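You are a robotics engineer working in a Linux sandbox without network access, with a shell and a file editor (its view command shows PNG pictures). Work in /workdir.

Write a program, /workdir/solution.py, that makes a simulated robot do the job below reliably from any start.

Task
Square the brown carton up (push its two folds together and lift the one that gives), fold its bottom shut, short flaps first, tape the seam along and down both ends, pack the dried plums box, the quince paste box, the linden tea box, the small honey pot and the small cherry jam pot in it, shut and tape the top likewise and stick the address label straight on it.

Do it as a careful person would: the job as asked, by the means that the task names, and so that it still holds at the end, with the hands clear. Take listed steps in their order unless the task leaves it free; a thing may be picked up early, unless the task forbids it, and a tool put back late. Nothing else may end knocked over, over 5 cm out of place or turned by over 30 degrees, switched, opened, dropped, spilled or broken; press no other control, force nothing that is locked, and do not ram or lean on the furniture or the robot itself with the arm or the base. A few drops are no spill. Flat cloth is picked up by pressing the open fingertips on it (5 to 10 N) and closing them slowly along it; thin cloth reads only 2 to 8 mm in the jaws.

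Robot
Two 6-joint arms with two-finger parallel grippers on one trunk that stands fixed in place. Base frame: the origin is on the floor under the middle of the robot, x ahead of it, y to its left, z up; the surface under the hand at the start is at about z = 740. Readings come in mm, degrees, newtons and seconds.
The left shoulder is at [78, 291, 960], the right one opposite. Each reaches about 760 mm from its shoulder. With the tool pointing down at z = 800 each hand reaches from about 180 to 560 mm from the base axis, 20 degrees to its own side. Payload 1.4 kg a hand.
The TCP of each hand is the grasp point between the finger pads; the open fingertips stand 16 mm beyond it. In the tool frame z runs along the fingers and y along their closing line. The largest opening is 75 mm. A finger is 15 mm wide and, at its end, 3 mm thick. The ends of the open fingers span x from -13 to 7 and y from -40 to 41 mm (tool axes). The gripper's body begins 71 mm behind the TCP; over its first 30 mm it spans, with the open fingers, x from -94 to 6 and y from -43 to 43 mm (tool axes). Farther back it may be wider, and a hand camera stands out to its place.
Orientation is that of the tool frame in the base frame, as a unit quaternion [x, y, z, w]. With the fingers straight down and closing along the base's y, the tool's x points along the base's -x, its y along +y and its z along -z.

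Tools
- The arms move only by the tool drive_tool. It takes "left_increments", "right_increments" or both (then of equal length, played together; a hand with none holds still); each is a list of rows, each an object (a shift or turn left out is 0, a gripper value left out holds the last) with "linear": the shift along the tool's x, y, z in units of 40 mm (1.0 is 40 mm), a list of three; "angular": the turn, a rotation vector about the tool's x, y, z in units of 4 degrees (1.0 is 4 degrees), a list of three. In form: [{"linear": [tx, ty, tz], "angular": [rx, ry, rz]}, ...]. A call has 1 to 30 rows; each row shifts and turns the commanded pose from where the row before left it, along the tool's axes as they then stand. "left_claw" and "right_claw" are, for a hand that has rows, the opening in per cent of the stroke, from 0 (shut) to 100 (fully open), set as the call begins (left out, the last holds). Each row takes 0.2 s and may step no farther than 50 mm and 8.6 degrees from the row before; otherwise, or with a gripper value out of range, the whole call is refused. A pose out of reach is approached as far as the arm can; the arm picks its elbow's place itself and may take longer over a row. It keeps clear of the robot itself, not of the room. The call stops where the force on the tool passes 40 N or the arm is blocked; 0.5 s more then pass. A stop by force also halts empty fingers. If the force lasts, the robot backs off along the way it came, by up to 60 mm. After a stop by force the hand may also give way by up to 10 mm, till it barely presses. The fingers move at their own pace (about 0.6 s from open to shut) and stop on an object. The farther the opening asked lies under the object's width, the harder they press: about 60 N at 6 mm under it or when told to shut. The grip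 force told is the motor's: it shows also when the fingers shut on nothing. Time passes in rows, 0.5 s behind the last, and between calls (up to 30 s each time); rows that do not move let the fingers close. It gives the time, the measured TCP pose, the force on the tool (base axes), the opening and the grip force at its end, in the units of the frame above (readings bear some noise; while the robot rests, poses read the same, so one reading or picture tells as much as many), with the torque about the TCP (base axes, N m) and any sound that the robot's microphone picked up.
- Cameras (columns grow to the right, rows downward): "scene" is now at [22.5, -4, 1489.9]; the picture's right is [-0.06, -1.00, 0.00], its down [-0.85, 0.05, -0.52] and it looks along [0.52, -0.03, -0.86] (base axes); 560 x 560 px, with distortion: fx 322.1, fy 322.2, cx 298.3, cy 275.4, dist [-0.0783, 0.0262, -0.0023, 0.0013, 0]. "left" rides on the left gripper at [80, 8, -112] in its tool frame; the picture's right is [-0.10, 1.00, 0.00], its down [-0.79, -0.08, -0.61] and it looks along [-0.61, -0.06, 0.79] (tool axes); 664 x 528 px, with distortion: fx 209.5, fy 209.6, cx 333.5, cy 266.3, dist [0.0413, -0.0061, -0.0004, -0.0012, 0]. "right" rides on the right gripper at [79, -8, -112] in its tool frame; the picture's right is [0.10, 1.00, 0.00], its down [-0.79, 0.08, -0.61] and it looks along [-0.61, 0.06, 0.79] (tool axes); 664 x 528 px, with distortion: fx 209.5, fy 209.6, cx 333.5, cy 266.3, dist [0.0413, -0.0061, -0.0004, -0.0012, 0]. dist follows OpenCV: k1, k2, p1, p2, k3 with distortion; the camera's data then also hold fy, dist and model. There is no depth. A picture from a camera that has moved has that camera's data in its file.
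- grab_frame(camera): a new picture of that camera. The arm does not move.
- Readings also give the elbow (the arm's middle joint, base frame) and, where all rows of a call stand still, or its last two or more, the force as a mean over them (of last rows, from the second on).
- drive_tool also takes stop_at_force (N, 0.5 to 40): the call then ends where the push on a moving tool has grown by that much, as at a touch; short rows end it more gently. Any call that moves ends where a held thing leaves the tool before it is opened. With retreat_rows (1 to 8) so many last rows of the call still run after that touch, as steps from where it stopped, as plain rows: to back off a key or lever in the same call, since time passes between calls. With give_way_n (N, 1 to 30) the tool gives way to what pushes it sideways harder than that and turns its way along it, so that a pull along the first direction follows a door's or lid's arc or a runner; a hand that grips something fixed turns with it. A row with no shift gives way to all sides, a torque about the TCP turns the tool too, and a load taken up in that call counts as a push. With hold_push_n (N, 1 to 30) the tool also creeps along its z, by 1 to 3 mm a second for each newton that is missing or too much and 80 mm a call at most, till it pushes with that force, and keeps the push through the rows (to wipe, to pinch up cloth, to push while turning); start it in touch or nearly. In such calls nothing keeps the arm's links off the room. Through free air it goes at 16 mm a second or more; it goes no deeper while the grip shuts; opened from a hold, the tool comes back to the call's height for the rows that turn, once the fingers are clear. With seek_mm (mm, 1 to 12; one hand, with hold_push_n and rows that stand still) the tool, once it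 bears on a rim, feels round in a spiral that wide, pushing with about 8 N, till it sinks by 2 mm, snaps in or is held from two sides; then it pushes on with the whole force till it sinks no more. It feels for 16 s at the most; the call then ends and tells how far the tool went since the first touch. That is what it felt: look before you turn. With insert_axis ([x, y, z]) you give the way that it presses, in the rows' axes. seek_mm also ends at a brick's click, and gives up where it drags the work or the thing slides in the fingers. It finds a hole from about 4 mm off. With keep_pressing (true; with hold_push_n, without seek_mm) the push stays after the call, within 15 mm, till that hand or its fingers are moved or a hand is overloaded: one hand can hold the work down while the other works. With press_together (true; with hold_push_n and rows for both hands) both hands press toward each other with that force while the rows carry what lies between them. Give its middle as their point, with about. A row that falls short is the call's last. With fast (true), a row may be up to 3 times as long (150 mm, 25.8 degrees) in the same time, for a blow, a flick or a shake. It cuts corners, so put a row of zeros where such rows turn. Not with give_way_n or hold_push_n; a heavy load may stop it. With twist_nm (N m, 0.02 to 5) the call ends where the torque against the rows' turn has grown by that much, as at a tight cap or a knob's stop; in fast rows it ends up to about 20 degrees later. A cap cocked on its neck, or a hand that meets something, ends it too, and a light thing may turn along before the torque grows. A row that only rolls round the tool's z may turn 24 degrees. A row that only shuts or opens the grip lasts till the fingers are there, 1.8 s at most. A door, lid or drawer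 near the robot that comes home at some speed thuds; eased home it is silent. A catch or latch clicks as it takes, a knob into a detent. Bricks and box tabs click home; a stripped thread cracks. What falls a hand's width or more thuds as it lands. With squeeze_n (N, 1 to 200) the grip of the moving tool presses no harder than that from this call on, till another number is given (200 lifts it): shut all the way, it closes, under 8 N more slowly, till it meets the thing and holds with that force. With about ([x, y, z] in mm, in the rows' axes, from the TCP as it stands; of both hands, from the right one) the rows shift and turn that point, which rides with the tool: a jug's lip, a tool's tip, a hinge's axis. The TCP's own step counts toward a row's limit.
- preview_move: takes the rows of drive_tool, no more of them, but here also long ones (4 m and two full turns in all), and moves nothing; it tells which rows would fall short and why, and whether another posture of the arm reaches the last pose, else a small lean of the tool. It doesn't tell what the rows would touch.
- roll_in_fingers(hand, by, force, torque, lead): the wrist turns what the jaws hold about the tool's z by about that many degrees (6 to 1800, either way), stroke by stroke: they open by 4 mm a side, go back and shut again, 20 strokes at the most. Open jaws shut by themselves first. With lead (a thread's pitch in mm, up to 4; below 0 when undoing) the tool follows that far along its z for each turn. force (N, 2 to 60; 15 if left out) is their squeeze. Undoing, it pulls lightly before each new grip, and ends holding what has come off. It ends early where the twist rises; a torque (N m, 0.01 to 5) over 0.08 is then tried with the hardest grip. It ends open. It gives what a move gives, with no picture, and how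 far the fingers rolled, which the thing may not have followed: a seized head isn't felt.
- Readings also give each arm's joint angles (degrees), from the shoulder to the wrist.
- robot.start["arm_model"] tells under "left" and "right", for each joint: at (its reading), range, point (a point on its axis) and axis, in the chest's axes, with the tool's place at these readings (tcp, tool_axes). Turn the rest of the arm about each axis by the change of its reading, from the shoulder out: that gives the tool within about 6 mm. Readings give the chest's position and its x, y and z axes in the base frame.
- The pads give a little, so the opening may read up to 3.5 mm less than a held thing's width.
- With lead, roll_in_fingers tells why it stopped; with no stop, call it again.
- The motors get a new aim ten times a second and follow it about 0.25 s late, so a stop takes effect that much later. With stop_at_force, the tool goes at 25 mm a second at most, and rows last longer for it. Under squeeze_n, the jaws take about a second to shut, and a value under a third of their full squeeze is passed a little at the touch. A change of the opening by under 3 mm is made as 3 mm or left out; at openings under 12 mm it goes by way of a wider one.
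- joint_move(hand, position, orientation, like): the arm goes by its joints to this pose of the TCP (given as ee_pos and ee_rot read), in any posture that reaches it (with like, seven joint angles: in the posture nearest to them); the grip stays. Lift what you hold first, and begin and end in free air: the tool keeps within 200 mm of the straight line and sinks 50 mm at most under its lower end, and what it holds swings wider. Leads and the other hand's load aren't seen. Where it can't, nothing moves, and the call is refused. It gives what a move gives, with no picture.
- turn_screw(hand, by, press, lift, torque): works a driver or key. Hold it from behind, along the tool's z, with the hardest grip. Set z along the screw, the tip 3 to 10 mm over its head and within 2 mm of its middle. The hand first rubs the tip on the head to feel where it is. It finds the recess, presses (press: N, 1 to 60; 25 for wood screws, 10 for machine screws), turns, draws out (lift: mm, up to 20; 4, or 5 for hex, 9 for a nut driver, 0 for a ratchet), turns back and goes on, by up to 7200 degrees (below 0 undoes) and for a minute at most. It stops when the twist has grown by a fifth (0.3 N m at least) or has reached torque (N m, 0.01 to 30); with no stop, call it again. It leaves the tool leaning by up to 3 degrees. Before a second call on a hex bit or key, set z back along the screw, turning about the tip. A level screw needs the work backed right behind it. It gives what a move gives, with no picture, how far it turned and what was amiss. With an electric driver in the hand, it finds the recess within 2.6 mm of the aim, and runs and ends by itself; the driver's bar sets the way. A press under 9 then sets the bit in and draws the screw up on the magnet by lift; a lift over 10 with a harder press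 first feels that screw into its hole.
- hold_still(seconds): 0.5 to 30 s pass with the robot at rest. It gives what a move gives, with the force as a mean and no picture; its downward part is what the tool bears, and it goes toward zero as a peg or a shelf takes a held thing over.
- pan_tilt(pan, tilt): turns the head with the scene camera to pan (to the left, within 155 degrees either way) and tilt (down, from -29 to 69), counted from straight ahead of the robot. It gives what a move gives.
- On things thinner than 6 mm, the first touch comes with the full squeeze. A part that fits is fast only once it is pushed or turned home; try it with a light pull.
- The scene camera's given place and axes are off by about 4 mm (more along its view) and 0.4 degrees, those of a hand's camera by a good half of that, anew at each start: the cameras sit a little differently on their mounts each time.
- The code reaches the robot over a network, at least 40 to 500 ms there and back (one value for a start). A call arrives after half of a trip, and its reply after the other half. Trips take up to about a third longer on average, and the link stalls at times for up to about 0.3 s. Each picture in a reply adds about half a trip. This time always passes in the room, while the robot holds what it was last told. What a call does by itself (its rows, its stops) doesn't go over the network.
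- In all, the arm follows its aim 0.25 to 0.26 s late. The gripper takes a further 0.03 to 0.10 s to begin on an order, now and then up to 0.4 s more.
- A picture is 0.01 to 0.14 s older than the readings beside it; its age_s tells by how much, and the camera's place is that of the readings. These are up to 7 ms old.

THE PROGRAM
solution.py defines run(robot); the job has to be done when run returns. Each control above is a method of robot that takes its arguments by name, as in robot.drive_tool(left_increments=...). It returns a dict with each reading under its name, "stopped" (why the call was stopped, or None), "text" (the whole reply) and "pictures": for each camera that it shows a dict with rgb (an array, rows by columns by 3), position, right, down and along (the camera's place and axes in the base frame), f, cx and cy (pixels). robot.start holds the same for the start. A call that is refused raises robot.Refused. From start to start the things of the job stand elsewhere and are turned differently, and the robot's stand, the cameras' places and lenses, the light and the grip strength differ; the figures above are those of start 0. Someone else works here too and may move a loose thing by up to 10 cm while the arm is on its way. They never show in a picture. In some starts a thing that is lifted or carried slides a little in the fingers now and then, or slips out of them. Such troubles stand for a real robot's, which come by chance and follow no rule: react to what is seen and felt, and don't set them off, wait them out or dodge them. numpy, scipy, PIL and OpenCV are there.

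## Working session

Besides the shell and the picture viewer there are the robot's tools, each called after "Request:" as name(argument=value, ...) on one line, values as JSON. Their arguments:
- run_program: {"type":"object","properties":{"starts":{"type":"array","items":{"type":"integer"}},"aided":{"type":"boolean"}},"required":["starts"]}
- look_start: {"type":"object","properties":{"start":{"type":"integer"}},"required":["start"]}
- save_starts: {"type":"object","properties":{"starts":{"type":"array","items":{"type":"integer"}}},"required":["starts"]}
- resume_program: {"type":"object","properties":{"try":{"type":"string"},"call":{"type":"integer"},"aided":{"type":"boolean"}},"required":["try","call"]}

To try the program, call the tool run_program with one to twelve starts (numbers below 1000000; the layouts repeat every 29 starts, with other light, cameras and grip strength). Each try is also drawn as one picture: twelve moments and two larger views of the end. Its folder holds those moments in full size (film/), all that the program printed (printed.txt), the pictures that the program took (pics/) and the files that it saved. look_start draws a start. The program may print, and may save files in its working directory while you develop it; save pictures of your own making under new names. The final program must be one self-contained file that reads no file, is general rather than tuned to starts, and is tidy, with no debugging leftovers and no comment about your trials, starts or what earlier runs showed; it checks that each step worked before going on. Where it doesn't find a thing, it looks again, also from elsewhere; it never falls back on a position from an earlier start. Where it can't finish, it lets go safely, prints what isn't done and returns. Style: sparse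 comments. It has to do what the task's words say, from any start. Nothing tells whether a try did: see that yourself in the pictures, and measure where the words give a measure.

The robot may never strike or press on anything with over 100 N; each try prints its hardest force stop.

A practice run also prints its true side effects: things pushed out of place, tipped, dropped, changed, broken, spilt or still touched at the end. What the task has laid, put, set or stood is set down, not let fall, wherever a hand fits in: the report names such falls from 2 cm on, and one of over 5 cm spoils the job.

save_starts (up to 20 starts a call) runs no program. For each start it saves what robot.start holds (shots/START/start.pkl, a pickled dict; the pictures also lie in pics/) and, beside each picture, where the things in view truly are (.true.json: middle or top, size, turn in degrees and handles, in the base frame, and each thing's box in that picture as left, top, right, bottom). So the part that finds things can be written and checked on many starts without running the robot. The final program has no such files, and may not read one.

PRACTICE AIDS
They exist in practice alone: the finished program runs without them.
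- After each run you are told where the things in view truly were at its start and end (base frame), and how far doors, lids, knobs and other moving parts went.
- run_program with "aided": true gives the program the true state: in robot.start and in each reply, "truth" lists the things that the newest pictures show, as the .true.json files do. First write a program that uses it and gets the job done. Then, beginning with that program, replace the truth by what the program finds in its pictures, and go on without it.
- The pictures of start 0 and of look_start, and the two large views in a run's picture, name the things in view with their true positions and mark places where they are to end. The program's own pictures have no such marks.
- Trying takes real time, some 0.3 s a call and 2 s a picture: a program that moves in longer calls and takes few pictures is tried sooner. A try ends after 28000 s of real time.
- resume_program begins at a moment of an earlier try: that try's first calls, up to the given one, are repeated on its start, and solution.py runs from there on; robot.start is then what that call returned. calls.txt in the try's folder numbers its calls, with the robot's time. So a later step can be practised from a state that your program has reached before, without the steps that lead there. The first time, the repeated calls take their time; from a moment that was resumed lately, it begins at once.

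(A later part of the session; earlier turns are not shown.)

```bash
cd /workdir; cat src/d_view.py; cat src/f_plan.py
```

```text
from c_carton import *


# ---------------------------------------------------------------- pictures

# hue, its spread, weakest and strongest colouring, darkest and lightest
TINTS = {'card': (-24, 24, .24, 1, -2.2, 1), 'red': (3, 16, .65, 9, -2.5, 1), 'orange': (-38, 14, .55, 9, -2, 1),
         'yellow': (-62, 20, .48, 9, -2, 1), 'purple': (50, 22, .42, 9, -2.2, .1), 'green': (-122, 32, .17, 9, -2, .1),
         'white': (30, 55, .09, .3, .12, 9), 'slate': (78, 30, .17, .7, -2.6, -.45), 'table': (0, 999, -1, .1, -.7, .5)}


class View:
    """A picture with its camera's true pose. Colours are log ratios to the table's green: red/green, blue/green, green."""

    def __init__(self, picture, pose, balls=(), green=None):
        self.pose, self.tints = pose, {}
        self.focal, self.middle = np.array([picture['f'], picture['fy']]), np.array([picture['cx'], picture['cy']])
        self.dist = np.array(picture['dist'], float)
        self.rgb = cv2.GaussianBlur(np.asarray(picture['rgb'], np.float32), (0, 0), .6) + 6
        self.clear = np.ones(self.rgb.shape[:2], np.float32)
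        self.hide(balls)
        red, mid, blue = np.log(self.rgb).transpose(2, 0, 1)
        colour = np.dstack([red - mid, blue - mid, mid])
        spots = grid(np.arange(380, 700, 8), np.arange(-500, 500, 8), TABLE)
        seen = self.at(colour, spots)[self.at(self.clear, spots, 0) > .9]
        seen = seen[(seen[:, 0] < 0) & (seen[:, 1] < 0) & (seen[:, :2].sum(1) < -.16) & (seen[:, 2] > 3.9)]
        self.green = np.median(seen, 0) if green is None or len(seen) > 600 else green
        self.colour = (colour - self.green).astype(np.float32)

    def hide(self, balls):
        ring = np.radians(np.arange(0, 360, 30))
        for *centre, radius in balls:
            ray = centre - self.pose[:3, 3]
            if ray @ self.pose[:3, 2] > radius + np.linalg.norm(ray) * .35:
                across = pointing(ray, self.pose[:3, 1] + .1)[:, :2] * (radius + 3 + np.linalg.norm(ray) / 60)
                self.fill(self.clear, centre + np.c_[np.cos(ring), np.sin(ring)] @ across.T, 0)

    def fill(self, layer, points, value=1):
        corners = np.clip(self.project(points), -3000, 3000) * 16
        cv2.fillConvexPoly(layer, cv2.convexHull(corners.astype(np.int32)), value, shift=4)

    def project(self, points, pose=None):
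        pose = self.pose if pose is None else pose
        v = (np.asarray(points, float) - pose[:3, 3]) @ pose[:3, :3]
        x, y = np.moveaxis(v[..., :2] / np.maximum(v[..., 2:], 1e-3), -1, 0)
        k1, k2, p1, p2, k3 = self.dist
        r = np.minimum(x * x + y * y, 5)
        bent = np.stack([x * k + 2 * p1 * x * y + p2 * (r + 2 * x * x), y * k + 2 * p2 * x * y + p1 * (r + 2 * y * y)], -1)
        return bent * self.focal + self.middle

    def read(self, layer, pixels, outside=np.nan):
        flat = np.clip(pixels, -9, 9999).astype(np.float32).reshape(-1, 2)
        rows = np.pad(flat, ((0, 1024 - len(flat) % 1024), (0, 0))).reshape(-1, 1024, 2)
        values = cv2.remap(layer, rows, None, cv2.INTER_LINEAR, borderValue=(outside,) * 4)
        return values.reshape(-1, *layer.shape[2:])[:len(flat)].reshape(*pixels.shape[:-1], *layer.shape[2:])

    def at(self, layer, points, outside=np.nan):
        return self.read(layer, self.project(points), outside)

    def ground(self, pixels, height=TABLE):
        lens = np.array([[self.focal[0], 0, self.middle[0]], [0, self.focal[1], self.middle[1]], [0, 0, 1]])
        flat = cv2.undistortPoints(np.reshape(pixels, (-1, 1, 2)).astype(float), lens, self.dist)[:, 0]
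        rays = np.c_[flat, np.ones(len(flat))] @ self.pose[:3, :3].T
        return self.pose[:3, 3] + rays * ((height - self.pose[2, 3]) / np.minimum(rays[:, 2], -1e-3))[:, None]

    def tint(self, name):
        """For each pixel, from 0 to 1, whether it has this colour."""
        if name == 'any':
            return 1 - self.tint('table')
        if name not in self.tints:
            hue, spread, weakest, strongest, darkest, lightest = TINTS[name]
            red, blue, light = self.colour.transpose(2, 0, 1)
            strength, off = np.hypot(red, blue), np.abs(wrap(np.degrees(np.arctan2(blue, red)) - hue))
            tests = (spread - off) / 8, (strength - weakest) / .06, (strongest - strength) / .06, (light - darkest) / .2, (lightest - light) / .2
            self.tints[name] = np.clip(np.min(tests, 0) + .5, 0, 1).astype(np.float32)
        return self.tints[name]

    def cover(self, blocks):
        layer = np.zeros_like(self.clear)
        for pose, half in blocks:
            self.fill(layer, apply(pose, HULL * half))
        return layer


HULL = grid(*[[-1, 0, 1]] * 3).reshape(-1, 3)


# ---------------------------------------------------------------- fitting blocks to pictures

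def struck(blocks, eye, targets, depth):
    """Whether the rays from the eye toward the targets meet a block within so many times their length."""
    hit = np.zeros(len(targets), bool)
    for pose, half in blocks:
        axes = np.linalg.inv(pose[:3, :3]).T
        start, rays = (eye - pose[:3, 3]) @ axes, (targets - eye) @ axes + 1e-9
        ends = np.array([-half - start, half - start])[:, None] / rays
        enter, leave = ends.min(0).max(1), ends.max(0).min(1)
        hit |= (enter < leave) & (enter < depth) & (leave > 0)
    return hit


def outline(blocks, eye, step):
    """Points on the blocks' visible contours: place, direction, outward normal, block, and whether only background lies beyond."""
    rows = []
    for index, (pose, half) in enumerate(blocks):
        seen = np.linalg.solve(pose[:3, :3], eye - pose[:3, 3])
        for k, a, b in itertools.product(np.flatnonzero(half > 4), (-1, 1), (-1, 1)):
            i, j = (k + 1) % 3, (k + 2) % 3
            if (a * seen[i] > half[i]) != (b * seen[j] > half[j]):
                count = max(1, int(2 * half[k] / step))
                corner = a * half[i] * pose[:3, i] + b * half[j] * pose[:3, j]
                normal = unit(np.cross(pose[:3, k], pose[:3, 3] + corner - eye))
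                normal *= np.sign(normal @ (a * pose[:3, i] + b * pose[:3, j]))
                places = pose[:3, 3] + corner + np.outer((np.arange(count) + .5) / count * 2 - 1, half[k] * pose[:3, k])
                rows.append(np.c_[places, np.tile([*pose[:3, k], *normal, index], (count, 1))])
    rows = np.vstack(rows)
    rows = rows[~struck(blocks, eye, rows[:, :3] + rows[:, 6:9] * .4, 1.008)]
    places, normals = rows[:, :3], rows[:, 6:9]
    free = ~np.any([struck(blocks, eye, places + normals * out, np.inf) for out in (.4, 4, 8)], 0)
    return places, rows[:, 3:6], normals, rows[:, 9].astype(int), free


def stretched(blocks):
    return np.array([pose * np.r_[half, 1] for pose, half in blocks])


def find_edges(view, blocks, tint, reach, step=8, inner=False):
    """Looks across the contours for the picture's edges. Returns block, place in it, pixel and normal of each, and the share found."""
    places, along, out, owner, free = outline(blocks, view.pose[:3, 3], step)
    pixels = view.project(places)
    normals = (view.project(places + along) - pixels) @ [[0, 1], [-1, 0]]
    normals /= np.linalg.norm(normals, axis=1, keepdims=True) + 1e-9
    normals *= np.sign(((view.project(places + out) - pixels) * normals).sum(1, keepdims=True))
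    shifts = np.arange(-reach - 2.5, reach + 2.6, .5)
    spots = pixels[:, None] + shifts[:, None] * normals[:, None]
    member, rgb = view.read(view.tint(tint), spots, 0), view.read(view.rgb, spots, 0)
    clear = ndimage.minimum_filter1d(view.read(view.clear, spots, 0), 11)[:, 5:-5] > .9
    change = rgb[:, 6:-4] - rgb[:, 4:-6]
    inside, beyond = np.maximum(member[:, :-10], member[:, 2:-8]), member[:, 10:]
    contrast = np.linalg.norm(change, axis=-1)
    rim = (inside > .5) & (beyond < .5)
    hue = np.linalg.norm(change - change.mean(-1, keepdims=True), axis=-1)
    facing = np.array([abs(pose[:3, half.argmin()] @ unit(pose[:3, 3] - view.pose[:3, 3])) > .3 for pose, half in blocks])
    strength = np.where(free[:, None], rim * (hue + contrast * .1) * 4, inner * facing[owner, None] * (inside > .5) * contrast) * clear
    best = (strength * (1 - .3 * (shifts[5:-5] / reach) ** 2)).argmax(1)
    top = strength[np.arange(len(best)), best]
    weights = np.clip(strength - top[:, None] * .6, 0, None) * (np.abs(np.arange(strength.shape[1]) - best[:, None]) <= 3)
    pixels = pixels + normals * (weights @ shifts[5:-5] / (weights.sum(1) + 1e-9))[:, None]
    visible = clear[:, int(2 * reach)] & ((places - view.pose[:3, 3]) @ view.pose[:3, 2] > 20)
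    found = (top > 8) & visible
    local = np.einsum('nij,nj->ni', np.linalg.inv(stretched(blocks))[owner, :3], np.c_[places, np.ones(len(places))])
    return owner[found], local[found], pixels[found], normals[found], (found & free).sum() / ((visible & free).sum() + 3)


def fit(views, model, guess, spread, tint, reaches=(10, 6, 4, 3, 2), cameras=None, worth=40, near=1.5, **options):
    """Adjusts the values from which model makes blocks (and cameras the views' poses). Also gives the share of the outline that matches."""
    guess = np.array(guess, float)
    values, spread = guess.copy(), np.broadcast_to(spread, guess.shape)

    def errors(values):
        poses = stretched(model(values))
        parts = []
        for view, camera, (owner, local, pixels, normals, _) in zip(views, cameras(values) if cameras else [None] * len(views), edges):
            places = np.einsum('nij,nj->ni', poses[owner, :3, :3], local) + poses[owner, :3, 3]
            parts.append(((view.project(places, camera) - pixels) * normals).sum(1))
        return np.concatenate(parts)

    for reach in reaches:
        edges = [find_edges(view, model(values), tint, reach, **options) for view in views]
        counts = [len(found[0]) for found in edges]
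        trust = np.repeat(np.minimum(1, worth / (np.array(counts) + 1)), counts) / max(.7, reach / 4) ** 2
        error = errors(values)
        slopes = np.transpose([errors(values + step) - error for step in np.diag(spread / 100)]) * 100
        change, pull = np.zeros(len(values)), (values - guess) / spread
        for scale in (.6, .35, .25):
            weighted = slopes.T * trust / (1 + ((error + slopes @ change) / max(.7, reach * scale)) ** 2) ** 2
            change = -np.linalg.solve(weighted @ slopes + np.eye(len(values)), weighted @ error + pull)
        values = values + change * spread
        for view, camera in zip(views, cameras(values) if cameras else ()):
            view.pose = camera
    close = np.mean(np.abs(errors(values)) < near) if sum(counts) else 0
    return values, close * np.mean([found[-1] for found in edges])


def misses(view, blocks, tint):
    """How many points of the contours have no edge in the picture, and how much of the colour near by is unexplained."""
    places, _, out, _, free = outline(blocks, view.pose[:3, 3], 6)
    pixels = view.project(places)
    normals = view.project(places + out) - pixels
    spots = pixels[:, None] + np.arange(-3, 4)[:, None] * (normals / (np.linalg.norm(normals, axis=1, keepdims=True) + 1e-9))[:, None]
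    member, light = view.read(view.tint(tint), spots, 0), view.read(view.colour, spots, 0)[..., 2]
    step = np.abs(light[:, 3:-1] - light[:, 1:-3]).max(1)
    edge = member[:, :2].max(1) * np.where(free, 1 - member[:, -1], np.minimum(step / .25, 1))
    cover = view.cover(blocks)
    strays = view.tint(tint) * (cv2.dilate(cover, np.ones((61, 61))) - cover) + view.tint('table') * cover
    return (1 - edge) @ (view.read(view.clear, spots, 0).min(1) > .9) + (strays * view.clear).sum() / 30


def search(view, blocks, tint, middle, spread, step, yaws, beyond=None):
    """The best (match, x, y, yaw) on a grid for blocks on the table: the colour just inside their outline and not just outside."""
    offsets = np.arange(-spread, spread + 1, step)
    shifts, best = grid(offsets, offsets, 0).reshape(-1, 1, 3), (-1, 0, 0, 0)
    member, other = view.tint(tint), view.tint(beyond) if beyond else 1 - view.tint(tint)
    for yaw in yaws:
        places, _, out, _, free = outline(moved(stand(*middle, yaw), blocks), view.pose[:3, 3], max(6, step))
        inner, outer = (view.project(places[free] + out[free] * side * max(4, step * .8) + shifts) for side in (-1, 1))
        clear = view.read(view.clear, inner, 0) * view.read(view.clear, outer, 0)
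        match = (view.read(member, inner, 0) * view.read(other, outer, 0) * clear).sum(1) / (.8 * clear.sum(1) + .2 * free.sum() + 1)
        best = max(best, (match.max(), *(middle + shifts[match.argmax(), 0, :2]), yaw))
    return best


def patches(view, tint, least, height, region=None):
    """Middles of the colour's patches of at least so many square mm, on the plane at that height; the largest first."""
    mask = ((view.tint(tint) * view.clear > .5) * (1 if region is None else region)).astype(np.uint8)
    found = []
    for contour in cv2.findContours(cv2.morphologyEx(mask, cv2.MORPH_CLOSE, np.ones((3, 3))), cv2.RETR_EXTERNAL, cv2.CHAIN_APPROX_NONE)[0]:
        hull = cv2.convexHull(view.ground(contour, height)[:, :2].astype(np.float32))
        moments = cv2.moments(hull)
        if moments['m00'] > least:
            found.append((moments['m00'], np.array([moments['m10'], moments['m01']]) / moments['m00'], hull[:, 0]))
    return sorted(found, key=lambda patch: -patch[0])
from e_eyes import *


# ---------------------------------------------------------------- planning

ROOMY, GOOD = 22, 11      # room, roughly in mm to spare
EASY, UNEASE = np.array([0, 30, 90, 20, 90, 0]), np.array([0, .005, .005, .01, .015, .005])
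CELL, ORIGIN = 4, np.array([0, -900])
CHART = grid(np.arange(0, 1100, CELL), np.arange(-900, 900, CELL), TABLE, 0)


def around(wish, reach=(150, 180, 30)):
    """Places (x, y, yaw) about a wished one, and their costs."""
    offsets = ways(*[np.arange(-r, r + 1, step) for r, step in zip(reach, (15, 15, 6))]).T
    return wish + offsets, np.linalg.norm(offsets * [1, 1, 2.5], axis=1)


def screen(point, normal, thick=16):
    """An upright partition that keeps two hands apart."""
    return block(frame(point + Z * 200, turn(Z, heading(normal))), [thick, 420, 600])


def blend(axes, marks, values):
    return Slerp(marks, Rotation.from_matrix(axes))(np.clip(values, marks[0], marks[-1])).as_matrix()


class Planner(Eyes):
    setbacks = 0      # in the present step; they make the choices vary

    def clearance(self, arm, q, near, ignore, excuse):
        """The hand works close to the near blocks, and may touch them with what lies within excuse of its tip. Near balls are the other arm."""
        balls = arm.balls(q)
        away = np.linalg.norm((hand_balls(arm.width)[:, :3] - TIP)[:, ::2], axis=1)
        spare = np.r_[np.full(LINK_BALLS, 4), np.interp(away, [0, 80], [16, 6]), np.full(len(arm.load), 24)]
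        excused = spare + np.pad(99 * (away < excuse), (LINK_BALLS, len(arm.load)))
        room = [self.self_room(arm, q) * 3 + 6, self.distance(balls, (*ignore, 'table')), (box_distance(balls, *self.blocks['table'][0]) + spare).min(-1)]
        if arm.press or arm.weight > 2:
            room.append(self.self_room(arm, q + np.clip(arm.give(q, Z * (arm.weight - arm.press), arm.middle), -MOST_LEAD, MOST_LEAD)) * 3 + 12)
        room += [(box_distance(balls, *b) + excused).min(-1) if isinstance(b, tuple) else ball_distance(balls, b) - 25 for b in near]
        return np.min(room, 0)

    def pick(self, arm, stages, cost=0., ignore=('carton',), excuse=10, width=0, jump=100, **state):
        """The room of the best way through some stages, and its index. A stage is (a tool pose for each way, what is near)."""
        q, reach = arm.joints(np.reshape(np.broadcast_arrays(*[poses for poses, _ in stages]), (len(stages), -1, 4, 4)))
        room = np.minimum(reach.min(0) * 1.5, ROOMY) - 99 * (np.abs(np.diff(q, axis=0)).max((0, 2), initial=0) > jump)
        cost = cost + np.abs(q - EASY).mean(0) @ UNEASE + self.dice.uniform(0, 2 * self.setbacks, len(room))

        def loss(ways):
            return (ROOMY - room[ways]) ** 2 / 20 + cost[ways]

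        order = np.argsort(loss(slice(None)))
        best, least = order[0], np.inf
        with arm.as_if(**state):
            for some in np.split(order[room[order] > -2][:700], range(8, 700, 50)):
                for row, (_, near), arm.width in zip(q, stages, np.broadcast_to(width, len(stages))):
                    some = some[loss(some) < least]
                    if len(some):
                        room[some] = np.minimum(room[some], self.clearance(arm, row[some], near, ignore, excuse))
                if len(some) and loss(some).min() < least:
                    best, least = some[loss(some).argmin()], loss(some).min()
        return room[best], best

    def stroke(self, arm, keys):
        """Room and tool axes for the closed tip at each key (a place, what is near), turning as little as it can."""
        layers, total = [], 0
        for place, near in keys:
            q, reach = arm.joints(tip_at(place, ATTITUDES))
            some = np.flatnonzero((reach > 1) & (ATTITUDES[:, 2, 2] < -.45))
            if not len(some):
                return -99, None
            with arm.as_if(width=0):
                room = np.minimum(np.minimum(reach[some] * 1.5, ROOMY), self.clearance(arm, q[some], near, ('carton',), 10))
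            kept = np.argsort(2 * np.abs(q[some] - EASY) @ UNEASE - room)[:400]
            some, room, before = some[kept], room[kept], None
            if layers:
                change = np.linalg.norm((q[some, None] - layers[-1][1]) * [1, 1, 1, 1, 1, .6], axis=-1)
                steps = total + (change / 15) ** 2
                before, total = steps.argmin(1), steps.min(1)
            total = total + (ROOMY - room) ** 2 / 10
            layers.append((some, q[some], before, room))
        index, axes, least = total.argmin(), [], ROOMY
        for some, _, before, room in layers[::-1]:
            axes.insert(0, ATTITUDES[some[index]])
            least, index = min(least, room[index]), None if before is None else before[index]
        return least, np.array(axes)

    def balls_at(self, arm, poses, **state):
        """The room that the arm takes at the poses, and where it is commanded to so as to bear its load there."""
        with arm.as_if(**state):
            q = arm.joints(poses)[0]
            balls = arm.balls(q)
            if not arm.weight:
                return balls
            arm.load = NO_LOAD
            return np.hstack([balls, arm.balls(q + arm.give(q, Z * arm.weight * 1.2, arm.middle))])

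    def gauge(self, body, ignore, overhang, reserved=()):
        """A function that tells how far a body, stood at places (x, y, yaw), keeps from other things and from the table's edge."""
        blocks = [b for name, blocks in self.blocks.items() if name not in (*ignore, 'table') for b in blocks] + list(reserved)
        pose, half = self.table
        chart = overhang - box_distance(CHART, pose, half + Z * 999)
        for pose, half in blocks:
            chart = np.minimum(chart, box_distance(CHART + [0, 0, max(0, pose[2, 3] - half[2] - TABLE), 0], pose, half))
        points = np.vstack([apply(pose, ways(*[np.linspace(-h, h, int(h / 14) + 2) for h in half[:2]], [0]).T) for pose, half in body])

        def leeway(places):
            x, y, yaw = np.reshape(places, (-1, 3)).T
            spots = np.c_[x, y][:, None] + points[:, :2] @ turn(Z, -yaw)[:, :2, :2]
            cells = np.clip(np.rint((spots - ORIGIN) / CELL).astype(int), 0, np.array(chart.shape) - 1)
            return chart[cells[..., 0], cells[..., 1]].min(1)

        return leeway

    def site(self, leeway, places, cost, judge, tries=50):
        """The cheapest free place where the judge finds good room, or else the roomiest: its room and its pose."""
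        free = leeway(places)
        places = places[free > 4][np.argsort((cost + 3 * np.clip(30 - free, 0, None))[free > 4])]
        best = (-99, None)
        for mesh, most in (60, tries), (22, tries * 4):
            untried = places
            for count in range(most):
                if not len(untried) or best[0] >= (GOOD - count * 4 / most if mesh == 60 else 6):
                    break
                room = judge(stand(*untried[0]))
                best = max(best, (room, stand(*untried[0])), key=lambda b: b[0])
                untried = untried[np.linalg.norm((untried - untried[0]) * [1, 1, 2.5], axis=1) > np.clip((GOOD - room) * 2.5, 20, mesh)]
        return best

    def way(self, leeway, start, end):
        """Places along a free way from one pose to another, in short steps."""
        start, end = spot(start), spot(end)
        end[2] = start[2] + wrap(end[2] - start[2])
        vias = start + (end - start) * self.dice.uniform(size=(600, 3)) + self.dice.normal(size=(600, 3)) * [50, 50, 8]
        vias[0] = (start + end) / 2
        lengths = np.linalg.norm(np.array([vias - start, vias - end]) * [1, 1, 2.5], axis=-1)
        least, best = np.minimum(leeway([start, end]) - 1, 10), (-np.inf, None)
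        for i in np.argsort(lengths.sum(0)):
            steps = (lengths[:, i] // 7 + 2).astype(int)
            places = np.vstack([np.linspace(start, vias[i], steps[0]), np.linspace(vias[i], end, steps[1])[1:]])
            spare = (leeway(places) - np.minimum(10, np.minimum(least[0] + np.arange(len(places)), least[1] + np.arange(len(places))[::-1]))).min()
            best = max(best, (spare, places), key=lambda b: b[0])
            if spare >= 0:
                break
        if best[0] < -14:
            raise Trouble('no free way for the carton')
        return best[1]
```

```bash
cd /workdir; cat src/e_eyes.py
```

```text
from d_view import *


# ---------------------------------------------------------------- the things

def drum(x, y, radius, low, high):
    return [block(frame([x, y, (low + high) / 2], turn(Z, yaw)), [1.96 * radius, .53 * radius, high - low]) for yaw in range(0, 180, 30)]


class Thing:
    """Something that stands on the table. It is known by marks, blocks of one colour, and maybe by spots of another colour.
    From close by, other blocks and their colour may serve better."""

    def __init__(self, name, tint, marks, body, yaws, second=None, close=None, weight=.8, middle=(0, 0, 20)):
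        self.name, self.tint, self.marks, self.body, self.yaws, self.second = name, tint, marks, body, yaws, second
        self.size, self.weight, self.middle, self.round = body[0][1] * 2, weight, np.array(middle, float), len(yaws) == 1
        self.sign, self.close = second[0] if tint == 'any' else tint, close or (tint, marks)
        self.pose, self.doubted, self.set_aside, self.origins = None, None, None, []


def packet(name, tint, length, width, height):
    body = [cuboid([-length / 2, -width / 2, 0], [length / 2, width / 2, height])]
    ring = [[x * (length / 2 - 1), y * (width / 2 - 1), height / 2] for x, y in itertools.product(np.linspace(-1, 1, 5), repeat=2) if max(abs(x), abs(y)) == 1]
    return Thing(name, 'any', body, body, range(0, 180, 10), (tint, ring), (tint, body))


def pot(name, lid):
    ring = level(np.arange(0, 360, 20)) * 24 + Z * 40
    return Thing(name, 'white', drum(0, 0, 19, 42.5, 43.5), [cuboid([-25, -25, 0], [25, 25, 43])], [0], (lid, ring), (lid, drum(0, 0, 25.5, 33, 43)))


def all_things():
    """The goods come in the order of packing."""
    around = range(0, 360, 8)
    return (Thing('tape gun', 'red', [cuboid([-88, -10, 14.5], [40, 9, 43.5]), *drum(100, 26, 36.5, 53, 54)],
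                  [cuboid([-88, -12, 14], [50, 12, 44]), cuboid([50, -24, 0], [150, 76, 56]), cuboid([150, -45, 0], [219, 5, 58])], around,
                  weight=4.5, middle=(76, 14, 34)),
            Thing('address label', 'white', [cuboid([-57, -38, 74.8], [57, 38, 75.2])],
                  [cuboid([-40, -60, 0], [86, 60, 75]), cuboid([-57, -38, 70], [0, 38, 75])], around,
                  ('slate', grid([45, 65, 75], [-50, -44, 44, 50], 73).reshape(-1, 3))),
            packet('dried plums box', 'purple', 85, 52, 36), packet('linden tea box', 'green', 75, 50, 40),
            pot('honey pot', 'yellow'), pot('cherry jam pot', 'red'), packet('quince paste box', 'yellow', 75, 48, 28))


LEAFLET = [block(frame(axes=turn(Y, 28)) @ frame([1, 0, 149]), [2, 420, 298])]
LOOK_UP = unit([0, -.37, 1])      # the middle of what the fingers leave clear of a hand camera's picture
ATTITUDES = np.concatenate([turn(level(way), lean) @ DOWN @ turn(Z, np.arange(0, 360, 15))
                            for lean in range(0, 85, 12) for way in np.arange(0, 360, 360 / max(1, round(lean / 2.6)))])
PARKED = np.array([-60., -10, 85, 78, 90, 0])


# ---------------------------------------------------------------- looking

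def diverse(postures, start, count):
    """Some of the postures that differ most, in an order that is short to go through."""
    scaled, picked = postures / [20, 20, 25, 25, 20, 50], []
    for _ in range(min(count, len(postures))):
        picked.append(np.linalg.norm(scaled[:, None] - scaled[picked], axis=-1).min(1).argmax() if picked else
                      np.abs(scaled - scaled.mean(0)).sum(1).argmin())
    while picked:
        start = postures[picked.pop(np.abs(postures[picked] - start).max(1).argmin())]
        yield start


class Eyes(Mover):
    def __init__(self, robot):
        super().__init__(robot)
        self.greens, self.head, self.head_error, self.table, self.leaflet = {}, None, np.zeros(6), None, None
        self.scene = None, None
        self.gun, self.label, *self.goods = all_things()
        self.base, self.opening, self.box, self.sealed = None, 2, None, False
        self.angles, self.seen = dict.fromkeys(FLAPS, 0.), dict.fromkeys(FLAPS, 0.)

    def look(self, camera='scene'):
        if camera != 'scene':
            self.wait(.5)
        elif self.scene[0] is self.reply:
            return self.scene[1]
        picture = self.robot.grab_frame(camera=camera)['pictures'][camera]
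        balls = [arm.balls(arm.q)[0] for arm in self.arms.values() if arm.side != camera]
        if camera == 'scene':
            pose = nudge(camera_pose(picture), self.head_error)
        else:
            arm = self.arms[camera]
            pose, hand = arm.pose @ arm.lens, np.vstack([hand_balls(arm.width), arm.load])
            hand = hand[np.linalg.norm(hand[:, :3] - arm.lens[:3, 3], axis=1) > 70]
            balls.append(np.c_[apply(arm.pose, hand[:, :3]), hand[:, 3]])
        view = View(picture, pose, np.vstack(balls), self.greens.get(camera))
        self.greens[camera] = view.green
        if camera == 'scene':
            self.scene = self.reply, view
        return view

    def seek(self, name, finder, hands=True):
        """Hands pictures to the finder until it finds something: with the head turned this way and that, then from the hands."""
        for pan, tilt in (0, 56), (14, 52), (-14, 60):
            if (pan, tilt) != self.head:
                self.take(self.robot.pan_tilt(pan=pan, tilt=tilt))
                self.head = pan, tilt
            found = finder(self.look())
            if found is not None:
                return found
        for y in (400, -400, 150, -150) if hands else ():
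            arm = self.left if y > 0 else self.right
            for q in diverse(self.outlooks(arm, [self.table[0][0, 3] - 120, y, TABLE], 330, 450), arm.aim, 2):
                self.travel(arm, q)
                found = finder(self.look(arm.side))
                if found is not None:
                    return found
        raise Trouble('%s is not in view' % name)

    def park(self, *arms):
        for arm in arms or sorted(self.arms.values(), key=lambda arm: -arm.goal[2, 3]):
            if np.abs(arm.aim - PARKED).max() > 3:
                self.travel(arm, PARKED, pace=8)

    def outlooks(self, arm, target, near=260, far=400, scatter=(30, 50, 0)):
        """Joint angles from which the hand's camera has a clear look at a place."""
        axes = ATTITUDES[ATTITUDES[:, 2, 2] < -.5]
        axes = axes[self.dice.integers(len(axes), size=3000)]
        sight = axes @ arm.lens[:3, :3] @ LOOK_UP
        eyes = target + self.dice.normal(size=(3000, 3)) * scatter - sight * self.dice.uniform(near, far, (3000, 1))
        q, reach = arm.joints(tip_at(eyes, axes, arm.lens[:3, 3]))
        q = q[(reach > 8) & (sight[:, 2] < -.65)][:500]
        return q[self.room(arm, q, 35) > 0] if len(q) else q

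    def find_flat(self, view):
        found = []
        for _, middle, _ in patches(view, 'card', 50000, TABLE + 8, self.tabletop(view)):
            _, *guess = search(view, FLAT_FOOT, 'card', middle, 100, 12.5, range(0, 180, 4))
            for yaw in 0, 180:
                values, share = fit([view], lambda v: moved(stand(*v), FLAT), np.add(guess, [0, 0, yaw]), [30, 30, 10], 'card', (8, 5, 3, 2))
                slots = apply(stand(*values), grid([-110, -95, -80, -65, 65, 80, 95, 110], 35 + np.arange(-9, 10), 12))
                light = np.nanmean(view.at(view.colour, slots)[..., 2], 0)
                found.append((share + np.median(light) - light[5:-5].min(), stand(*values)))
        score, pose = max(found, key=lambda f: f[0], default=(0, None))
        return pose if score > .6 else None

    def tabletop(self, view, margin=0):
        return view.cover([(self.table[0], self.table[1] + [margin, margin, 0])])

    def find_table(self, view):
        spots = grid(np.arange(100, 1200, 5), np.arange(-900, 900, 5), TABLE)
        top = (view.at(view.tint('table') * view.clear, spots, 0) > .5).astype(np.uint8)
        top = cv2.morphologyEx(top, cv2.MORPH_OPEN, np.ones((13, 13)))
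        parts = ndimage.label(top)[0]
        points = spots[(np.bincount(parts.ravel())[parts] > 1500) & (top > 0)][:, :2]
        if len(points) < 8000:
            return None
        middle, size, yaw = cv2.minAreaRect(points.astype(np.float32))
        size = size if abs(wrap(yaw, 180)) < 45 else size[::-1]
        self.table = block(stand(*middle, wrap(yaw, 90)), [*size, 1])
        self.blocks['table'] = [block(self.table[0] @ frame(-Z * 50), [*size, 100])]
        return True

    def find_leaflet(self, view):
        lower = [(LEAFLET[0][0] @ frame([0, 0, -99]), np.array([1, 210, 50]))]
        middle = apply(self.table[0], [80, 0, 0])[:2]
        _, *guess = max(search(view, lower, 'white', middle + [0, y], 140, 14, range(-24, 25, 4), 'table') for y in (-140, 140))
        values, share = fit([view], lambda v: moved(stand(*v), LEAFLET), guess, [10, 10, 3], 'white', (4, 3, 2))
        if share < .25:
            return None
        self.leaflet = stand(*values)
        self.blocks['leaflet'] = moved(self.leaflet, [(LEAFLET[0][0] @ frame([30, 0, 0]), LEAFLET[0][1] + [30, 0, 0])])
        return True

    def match(self, view, thing, middle, spread):
        """How well the thing matches the view at the best pose near a place, and that pose."""
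        def second(pose):
            return view.at(view.tint(thing.second[0]), apply(pose, thing.second[1]), 0).mean() if thing.second else 1

        score, *guess = search(view, thing.marks, thing.tint, middle, spread, max(3, spread / 5), thing.yaws)
        values, share = fit([view], lambda v: moved(stand(*v), thing.marks), guess, [6, 6, 6], thing.tint, (4, 3, 2), step=5)
        pose = max((stand(*values) @ frame(axes=turn(Z, yaw)) for yaw in (0, 180)), key=second)
        score = search(view, thing.marks, thing.tint, pose[:2, 3], 0, 1, [spot(pose)[2]])[0]
        return (score + share) / 2 * min(1, second(pose) * 4), pose

    def find(self, view, thing):
        """The thing's pose, near its last place or anywhere on the table."""
        if thing.pose is not None:
            score, pose = self.match(view, thing, thing.pose[:2, 3], 15)
            if score > .55:
                return pose
        taken = [b for name, blocks in self.blocks.items() if name not in (thing.name, 'table', 'leaflet', 'things') for b in blocks]
        region = self.tabletop(view, 20) * (1 - view.cover(moved(self.leaflet, LEAFLET)))
        area = thing.marks[0][1][:2].prod() * 4 * (3 if thing.round else 1)
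        height = TABLE + thing.marks[0][0][2, 3] + thing.marks[0][1][2] / 2
        tries = [self.match(view, thing, middle, 90 if thing is self.gun else 20)
                 for size, middle, _ in patches(view, thing.sign, area * .3, height, region)[:9] if size < area * 5]
        tries = [(score, pose) for score, pose in tries if all(box_distance(np.r_[apply(pose, thing.middle), 0], *b) > 0 for b in taken)]
        score, pose = max(tries, key=lambda t: t[0], default=(0, None))
        return pose if score > .45 else None

    def place(self, thing, pose):
        thing.pose = pose
        self.blocks[thing.name] = [] if pose is None else moved(pose, thing.body)

    def see(self, *things):
        """Brings the places of things up to date, from one picture where it can."""
        self.park()
        view = self.look()
        for thing in things:
            pose = self.find(view, thing)
            self.place(thing, self.seek('the ' + thing.name, lambda other: self.find(other, thing)) if pose is None else pose)

    def confirm(self, arm, thing):
        """A last look with the hand that is about to take the thing."""
        view, here, (tint, shape), turns = self.look(arm.side), spot(thing.pose), thing.close, .1 if thing.round else 6
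        low = thing is self.gun and view.pose[2, 3] < TABLE + 120
        shape = shape[:1] if low else shape      # the gun's hub does not show from low down
        _, *guess = search(view, shape, tint, here[:2], 15, 3, here[2] + np.array([-turns, 0, turns]))
        values, share = fit([view], lambda v: moved(stand(*v), shape), [*guess, TABLE], [6, 6, turns, 2.5], tint, (10, 6, 4, 4), near=4 if low else 1.5, step=4)
        if share > (.35 if thing.round else .55):
            self.place(thing, stand(*values))
        elif thing.doubted is None or np.linalg.norm(thing.doubted - thing.pose[:2, 3]) > 10:
            thing.doubted = thing.pose[:2, 3]
            raise Trouble('the %s is not where it was' % thing.name)

    def locate(self, model, guesses, spread, tint='card'):
        """The values of a model of the carton, x, y and yaw first, that fit the picture best. The first guess is the likeliest."""
        def refine(view, values):
            for inner, reaches in (False, (12, 8, 5)), (True, (5, 3, 2)):
                values, share = fit([view], model, values, spread, tint, reaches, inner=inner, worth=80)
            return misses(view, model(values), tint), share, values

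        def finder(view):
            fits = []
            for guess in np.array(guesses, float):
                found = refine(view, guess)
                if found[1] < .75:
                    shape = moved(inverse(stand(*guess[:3])), model(guess))
                    _, *place = search(view, shape, tint, guess[:2], 132, 12, guess[2] + np.arange(-42, 43, 7))
                    found = max(found, refine(view, np.r_[place, guess[3:]]), key=lambda f: f[1])
                if found[1] > .55:
                    fits.append((found[0] + 6 * bool(fits), found[2]))
            return min(fits, key=lambda f: f[0], default=(0, None))[1]

        self.park()
        return self.seek('the carton', finder, hands=False)

    def see_tube(self):
        """The lying carton: where its lower wall is, and how far it is open."""
        guesses = [[*spot(self.base), angle] for angle in sorted({self.opening, 3, 25, 50, 90}, key=lambda a: abs(a - self.opening))]
        *place, self.opening = self.locate(lambda v: tube(stand(*v[:3]), v[3]), guesses, [20, 20, 8, 12])
        self.base = stand(*place)
        if self.opening < 8:
            self.base, self.opening = self.seek('the flat carton', self.find_flat) @ LOWER_WALL, 2
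        self.blocks['carton'] = tube(self.base, self.opening)

    def see_box(self):
        """The standing carton and its flaps; one that was to be folded may have stayed as it was."""
        def model(values):
            box = stand(*values[:3], height)
            box[:3, 1] += box[:3, 0] * np.radians(values[3])
            if self.sealed:
                return solid(box)
            return panels(box, dict(zip(FLAPS, values[4:]))) + [block(box @ frame(-Z * 49), [226, 156, 6])] * int(height < ON_FLAPS)

        height, changed = self.box[2, 3], [flap for flap in FLAPS if abs(self.angles[flap] - self.seen[flap]) > 20]
        guesses = itertools.product(*[(self.angles[flap], self.seen[flap])[:1 + (flap in changed and not self.sealed)] for flap in FLAPS])
        values = self.locate(model, [[*spot(self.box), 0, *angles] for angles in guesses], [20, 20, 8, 1.5, 10, 10, 10, 10])
        self.seen = dict(zip(FLAPS, values[4:]))
        self.note(stand(*values[:3], height), {flap: angle for flap, angle in self.seen.items() if abs(angle - self.angles[flap]) > 4})

    def tape_cover(self):
        """How much of the seam, and of the upper part of the nearer end, shows the tape's stronger colour."""
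        view, across = self.look(), [-50, -40, 40, 50, -7, 7]
        end = np.sign(self.box[:3, 0] @ (view.pose - self.box)[:3, 3]) * OUTSIDE[0]
        spots = grid(np.linspace(-102, 102, 15), across, OUTSIDE[2])
        if apply(inverse(self.box), view.pose[:3, 3])[0] / end > 2:
            spots = np.vstack([spots, grid(end, across, OUTSIDE[2] - np.arange(12, 37, 8)).swapaxes(0, 1)])
        strength = view.at(view.colour, apply(self.box, spots)) @ [1, -1, 0]
        return np.mean(strength[:, 4:].min(1) > np.median(strength[:, :4]) + .2)

    def note(self, box, angles=()):
        self.box = box
        self.angles.update(angles)
        self.blocks['carton'] = solid(box, FLAP * np.cos(np.radians(np.clip(min(self.angles.values()), 0, 90))))

    def calibrate(self, views, readings, flat):
        """Fits the arms' and cameras' errors to views of the flat carton: the scene camera's, then each hand's at its joint readings."""
        arms = list(self.arms.values())
        lenses, head = [arm.lens for arm in arms], views[0].pose

        def cameras(values):
            self.head_error, poses = values[3:9], [nudge(head, values[3:9])]
            for arm, lens, (offset, mount, base) in zip(arms, lenses, values[9:].reshape(2, 3, 6)):
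                arm.offset, arm.lens = offset, lens @ nudge(np.eye(4), mount)
                place, astray = arm.nominal([[5, 20, 100, 60, 90, 5] + offset * k for k in (0, 1)])[:, :3, 3]
                arm.base = nudge(frame(place), base) @ frame(-astray)
                poses += list(arm.forward(readings[arm] + arm.slack(readings[arm])) @ arm.lens)
            return poses

        spread = np.r_[20, 20, 5, 4, 4, 5, .4, .4, .4, np.tile([.5, .8, .6, 3.5, 2, 4, 2.5, 2.5, 3, .25, .25, .25, 3, 3, 3, .25, .8, .3], 2)]
        values, share = fit(views, lambda v: moved(stand(*v[:3]), FLAT), np.r_[spot(flat), np.zeros(42)], spread, 'card',
                            (45, 30, 20, 12, 8, 5, 4, 3), cameras, worth=25, step=12)
        cameras(values if share > .6 else values * 0)
        for arm in arms:
            arm.aim = arm.q
        return stand(*values[:3]) if share > .6 else None

    def survey(self):
        """Finds the table and calibrates on the flat carton."""
        self.blocks['things'] = [cuboid([150, -700, TABLE], [900, 700, TABLE + 80])]
        self.blocks['leaflet'] = [block(frame([560, 0, TABLE], turn(Y, 35)) @ frame([50, 0, 170]), [100, 900, 340])]
        self.park()
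        self.seek('the table', lambda view: self.find_table(view) and self.find_leaflet(view), hands=False)
        for _ in range(3):
            flat, views, readings = self.seek('the flat carton', self.find_flat, hands=False), [], {}
            for arm in self.arms.values():
                for q in diverse(self.outlooks(arm, flat[:3, 3]), arm.aim, 9):
                    self.travel(arm, q, pace=8)
                    views.append(self.look(arm.side))
                    readings.setdefault(arm, []).append(arm.read_q)
                self.park(arm)
            views.insert(0, self.look())
            again = self.find_flat(views[0])
            if again is not None and np.abs(gap(flat, again)).max() < 5:
                flat = self.calibrate(views, {arm: np.array(q) for arm, q in readings.items()}, again)
                if flat is not None:
                    self.base = flat @ LOWER_WALL
                    self.blocks['carton'] = tube(self.base, self.opening)
                    self.see(self.gun, self.label, *sorted(self.goods, key=lambda thing: thing.round))
                    del self.blocks['things']
                    return True
        raise Trouble('the cameras do not agree on the flat carton')
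```

```bash
cd /workdir; cat src/g_hands.py
```

```text
from f_plan import *


# ---------------------------------------------------------------- taking, putting and sliding things

STAND_OFF, PINCH_WIDTH = 55, 46
LANE = {'left': 310, 'right': 370}      # things keep so far from the middle, out of the carton's way
TAPING_GRASP = frame([25, 0, 27], turn(Y, -27) @ DOWN @ turn(Z, 180))


def grasps(thing):
    """Tool poses in the thing's frame, and their costs."""
    if thing.weight > 2:
        along, lean = ways((12, 4, -4, -12), (35, 28, 42, 50, 20, 12, 4))
        return np.r_[frame(xyz(along, 0, 26), turn(Y, -lean) @ DOWN), [TAPING_GRASP]], np.r_[np.abs(along - 12) * .3 + np.abs(lean - 35) * .1, 2]
    yaw, lean, sway, twist = ways(range(0, 360, 15 if thing.round else 180), range(0, 51, 10), (0, -8, 8, -16, 16), [0] if thing.round else (0, -12, 12, -24, 24))
    poses = tip_at(Z * (thing.size[2] - 6), turn(Z, yaw + twist) @ turn(Y, -lean) @ turn(X, sway) @ DOWN, [-3, 0, 3])
    clear = (poses[:, 2] @ ways([6], (-40, 40), [15], [1])).min(1) > 4
    return poses[clear], (np.abs(lean - 10) * .08 + np.abs(sway) * .4 + np.abs(twist) * .35)[clear]


def pinches(ends_only=False):
    """Pinches of a long flap, in its frame: at its ends, and from above."""
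    end, slant, flip, radius = ways((-1, 1), range(40, 111, 10), (0, 180), (58, 46))
    ends = frame(xyz(97 * end, 0, radius), turn(Y, slant * end) @ DOWN @ turn(Z, flip))
    along, slant, flip = ways((0, -45, 45), range(-45, 46, 15), (0, 180))
    return ends if ends_only else np.concatenate([frame(xyz(along, 0, 50), turn(Y, slant) @ DOWN @ turn(Z, flip)), ends])


def pressing(leans):
    """Tool axes that set the end of the fingers, which grips, on a level face."""
    yaw, lean, sway = ways(range(0, 360, 15), leans, (0, -12, 12))
    return turn(Z, yaw) @ turn(Y, -lean) @ turn(X, sway) @ DOWN, np.abs(lean) * .05 + np.abs(sway) * .15


def enough(room, what):
    if room < 0:
        raise Trouble('there is no room to ' + what)


class Hands(Planner):
    def __init__(self, robot):
        super().__init__(robot)
        self.reserved = []

    def arm_for(self, thing):
        return self.right if thing.round or thing is self.gun else self.left

    def reach(self, arm, pose, opening, mm=STAND_OFF, thing=None):
        """To a pose along the fingers; where it is a thing's, after a last look at that."""
        self.grip(arm, opening, squeeze_n=200)
        self.come(arm, back(pose, mm))
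        if thing:
            grasp = inverse(thing.pose) @ pose
            self.confirm(arm, thing)
            pose = thing.pose @ grasp
            self.slide(arm, back(pose, mm * .6))
        self.slide(arm, pose, mm=8)
        self.settle(arm)
        if thing and (pose - arm.pose)[:3, 3] @ pose[:3, 2] > 6:
            raise Trouble('something is in the way of the fingers')
        return pose

    def release(self, arm, opening, mm=STAND_OFF):
        self.grip(arm, opening, squeeze_n=200)
        arm.hold(None)
        self.slide(arm, back(arm.goal, mm))

    def lean_on(self, arm, first, last):
        """Changes the force with which the hand presses down, where it is."""
        self.push((arm, [arm.goal] * 4, np.outer(np.linspace(first, last, 5)[1:], -Z)))

    def plan_taking(self, thing, poses, tools, cost=0., ignore=()):
        """With one and the same of the tool poses, at one pose of the thing or at several."""
        stages = [(lifted(back(pose @ tools, behind), up), [] if up else moved(pose, thing.body))
                  for pose in np.reshape(poses, (-1, 4, 4)) for behind, up in ((STAND_OFF, 0), (0, 0), (0, 45))]
        return self.pick(self.arm_for(thing), stages, cost, (thing.name, *ignore), excuse=35, width=75 - 19 * (thing is self.gun),
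                         jump=100 if len(stages) == 3 else 360, load=NO_LOAD)

    def choose_grasp(self, thing, tools, cost=0.):
        room, way = self.plan_taking(thing, thing.pose, tools, cost)
        enough(room, 'take the ' + thing.name)
        return tools[way]

    def take_up(self, thing, grasp):
        arm, gun = self.arm_for(thing), thing is self.gun
        pose = self.reach(arm, thing.pose @ grasp, 56 if gun else 75, thing=thing)
        thing.origins.append(thing.pose)
        self.grip(arm, 0, squeeze_n=200 if gun else 15)
        arm.hold(thing, grasp)
        self.place(thing, None)
        self.check_held(arm, pose @ inverse(grasp))
        self.slide(arm, lifted(pose, 15), mm=4)
        self.slide(arm, lifted(pose, 45))
        self.check_held(arm, pose @ inverse(grasp))

    def check_held(self, arm, last=None):
        thing = arm.thing
        askew = np.abs(arm.grasp[:3, 1]) @ [0 if thing.round else 32, 0, 16]
        if not -7 < arm.width - thing.size[1] < 5 + askew:
            self.place(thing, stand(*spot(arm.pose @ inverse(arm.grasp) if last is None else last)))
            arm.hold(None)
            raise Trouble('the %s is not in the hand' % thing.name)

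    def put_down(self, arm, pose):
        thing, tool = arm.thing, pose @ arm.grasp
        self.come(arm, lifted(tool, 40))
        self.check_held(arm)
        self.slide(arm, lifted(tool, 8), lifted(tool, -2), mm=5)
        arm.weight, arm.bias = 0, np.zeros(6)
        self.push((arm, [tool] * 3))
        self.place(thing, pose)
        self.release(arm, min(75, arm.width + 24))

    def free_site(self, thing, places, cost, needs, ignore=()):
        """A place where the thing can be set down and taken with each of some sets of grasps."""
        def judge(pose):
            return min(self.plan_taking(thing, pose, tools, ignore=ignore)[0] for tools in needs)

        arm = self.arm_for(thing)
        for tools in needs:
            if tools.ndim == 2:
                fits = np.minimum(*[arm.joints(lifted(stand(*places.T) @ tools, mm))[1] for mm in (0, 45)]) > 7
                places, cost = places[fits], cost[fits]
        leeway = self.gauge(thing.body, (thing.name, *ignore), 25 if thing is self.gun else -10, self.reserved)
        room, pose = self.site(leeway, places, cost, judge, 100)
        enough(room, 'set the %s down' % thing.name)
        return pose

    def drag(self, arms, places, height, holds, near=(), ignore=('carton',)):
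        """Slides something along places, or as far as the hands can, with their tips pressing on it at one of the sets of points."""
        axes, cost = pressing((-12, 0, 12, 24, 32) + (38, 44) * (len(arms) == 1))
        best = (-99,)
        for share, hold in itertools.product((1, .6, .35), holds):
            poses = stand(*places[:max(2, int(len(places) * share))].T, height)
            points = (poses[:, :3, :3] @ np.transpose(hold)).transpose(2, 0, 1) + poses[:, :3, 3]
            points = points[np.argsort(-points[..., 1].mean(1))]
            keys = [(0, 30)] + [(k, 0) for k in np.linspace(0, len(poses) - 1, 7).astype(int)]
            nears = [moved(poses[k], near) + [screen(points[:, k].mean(0), points[0, k] - points[-1, k])] * (len(arms) - 1) for k, _ in keys]
            picks = [self.pick(arm, [(tip_at(own[k] + Z * up, axes), blocks) for (k, up), blocks in zip(keys, nears)], cost, ignore, press=7)
                     for arm, own in zip(arms, points)]
            best = max(best, (min(picks)[0] + share * 4, points, [axes[way] for _, way in picks]), key=lambda b: b[0])
            if min(picks)[0] >= GOOD - 2:
                break
        enough(best[0] - 4, 'slide the ' + ignore[0])
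        paths = [(arm, tip_at(own, way)) for arm, own, way in zip(arms, *best[1:])]
        for arm, path in paths:
            self.grip(arm, 0)
            self.come(arm, lifted(path[0], 30))
        self.push(*[(arm, line(arm.goal, path[0], 6)) for arm, path in paths])
        self.push(*[(arm, [path[0]] * 3, np.outer([2, 5, 7], -Z)) for arm, path in paths])
        moves = []
        for arm, path in paths:
            ahead = np.gradient(path[:, :3, 3], axis=0)
            moves.append((arm, path, ahead / (np.linalg.norm(ahead, axis=1, keepdims=True) + .5) * 4 - Z * 7))
        self.push(*moves)
        self.push(*[(arm, [path[-1]] * 3, np.outer([5, 2, 0], -Z)) for arm, path in paths])
        self.push(*[(arm, line(path[-1], lifted(path[-1], 30))) for arm, path in paths])
        return stand(*places[len(paths[0][1]) - 1])

    def coax(self, thing):
        """Slides a thing that the fingers cannot get round to where they can, if there is such a place."""
        def judge(pose):
            if leeway(np.linspace(here, spot(pose), 12)).min() < min(leeway(here)[0] - 3, 6):
                return -10
            return min(self.plan_taking(thing, frame(short * (thing.pose - pose)[:3, 3]) @ pose, grasps(thing)[0])[0] for short in (0, .3))

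        here, leeway = spot(thing.pose), self.gauge(thing.body, [thing.name], -10)
        room, goal = self.site(leeway, *around(here, (120, 120, 0)), judge, 80)
        if room < 0:
            return False
        holds = [[(x, 0, 0)] for x in (0, 12, -12)]
        self.place(thing, self.drag([self.arm_for(thing)], np.linspace(here, spot(goal), 16), TABLE + thing.size[2], holds, ignore=[thing.name]))
        return True

    def pinch(self, arm, pose):
        self.reach(arm, pose, PINCH_WIDTH, 50)
        if not 1.2 < self.grip(arm, 0) < 7:
            raise Trouble('the fingers have missed the flap')

    def plan_pinch(self, arm, flap, keys, grips, cost, press=0, angles=()):
        """A pinch that holds through keys (the carton's pose, the flap's angle), with the way to it and from it."""
        keys = [(*keys[0], 50, 36), (*keys[0], 0, 32)] + [(*key, 0, 3) for key in keys[1:-1]] + [(*keys[-1], 0, 30), (*keys[-1], 50, 30)]
        stages = [(back(flap_frame(box, flap, angle) @ grips, mm), panels(box, {**self.angles, **dict(angles), flap: angle})) for box, angle, mm, _ in keys]
        room, way = self.pick(arm, stages, cost, width=[key[3] for key in keys], press=press)
        return room, grips[way]

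    def carry(self, places):
        """Slides the open carton along places, or as far as a hand can, by one of its long flaps."""
        grips, best = pinches(), (-99,)
        for share, flap, arm in itertools.product((1, .6, .35), LONG_FLAPS[::-1], self.arms.values()):
            boxes = stand(*places[:max(2, int(len(places) * share))].T, self.box[2, 3])
            room, grip = self.plan_pinch(arm, flap, [(boxes[k], self.angles[flap]) for k in (0, len(boxes) // 2, -1)], grips, np.abs(grips[:, 0, 3]) * .03)
            best = max(best, (room + share * 4, arm, flap_frame(boxes, flap, self.angles[flap]) @ grip, boxes[-1]), key=lambda b: b[0])
            if room >= GOOD - 2:
                break
        room, arm, path, box = best
        enough(room - 4, 'move the carton')
        self.pinch(arm, path[0])
        self.push((arm, [*lifted(path, 2), path[-1]]))
        self.note(box)
        self.settle(arm, times=2)
        self.release(arm, PINCH_WIDTH, 50)

    def ready(self, plan, wish, reach=(150, 180, 30)):
        """Moves the standing carton till the plan has room, and gives the plan's details."""
        height, leeway = self.box[2, 3] - TABLE, self.gauge(FOOT, ['carton'], 15, self.reserved)
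        for least in 9, 5, 3, 3, -99:
            room, *details = plan(self.box)
            fit = min(room, leeway(spot(self.box))[0] + 12)
            if fit >= least:
                break
            better, goal = self.site(leeway, *around(wish, reach), lambda pose: plan(lifted(pose, height))[0])
            if better < max(fit + 2, 0):
                break
            places = self.way(self.gauge(FOOT, ['carton'], 30), self.box, goal)
            if self.sealed:
                pairs = [[(x, y, 0), (-x, -y, 0)] for x, y in ((90, 0), (85, 45), (85, -45))]
                body = [cuboid(-OUTSIDE - Z * OUTSIDE, OUTSIDE * [1, 1, 0])]
                self.note(lifted(self.drag([self.left, self.right], places, self.box[2, 3] + OUTSIDE[2], pairs, body), height))
            else:
                self.carry(places)
            self.see_box()
        enough(room, 'work on the carton')
        return details
```

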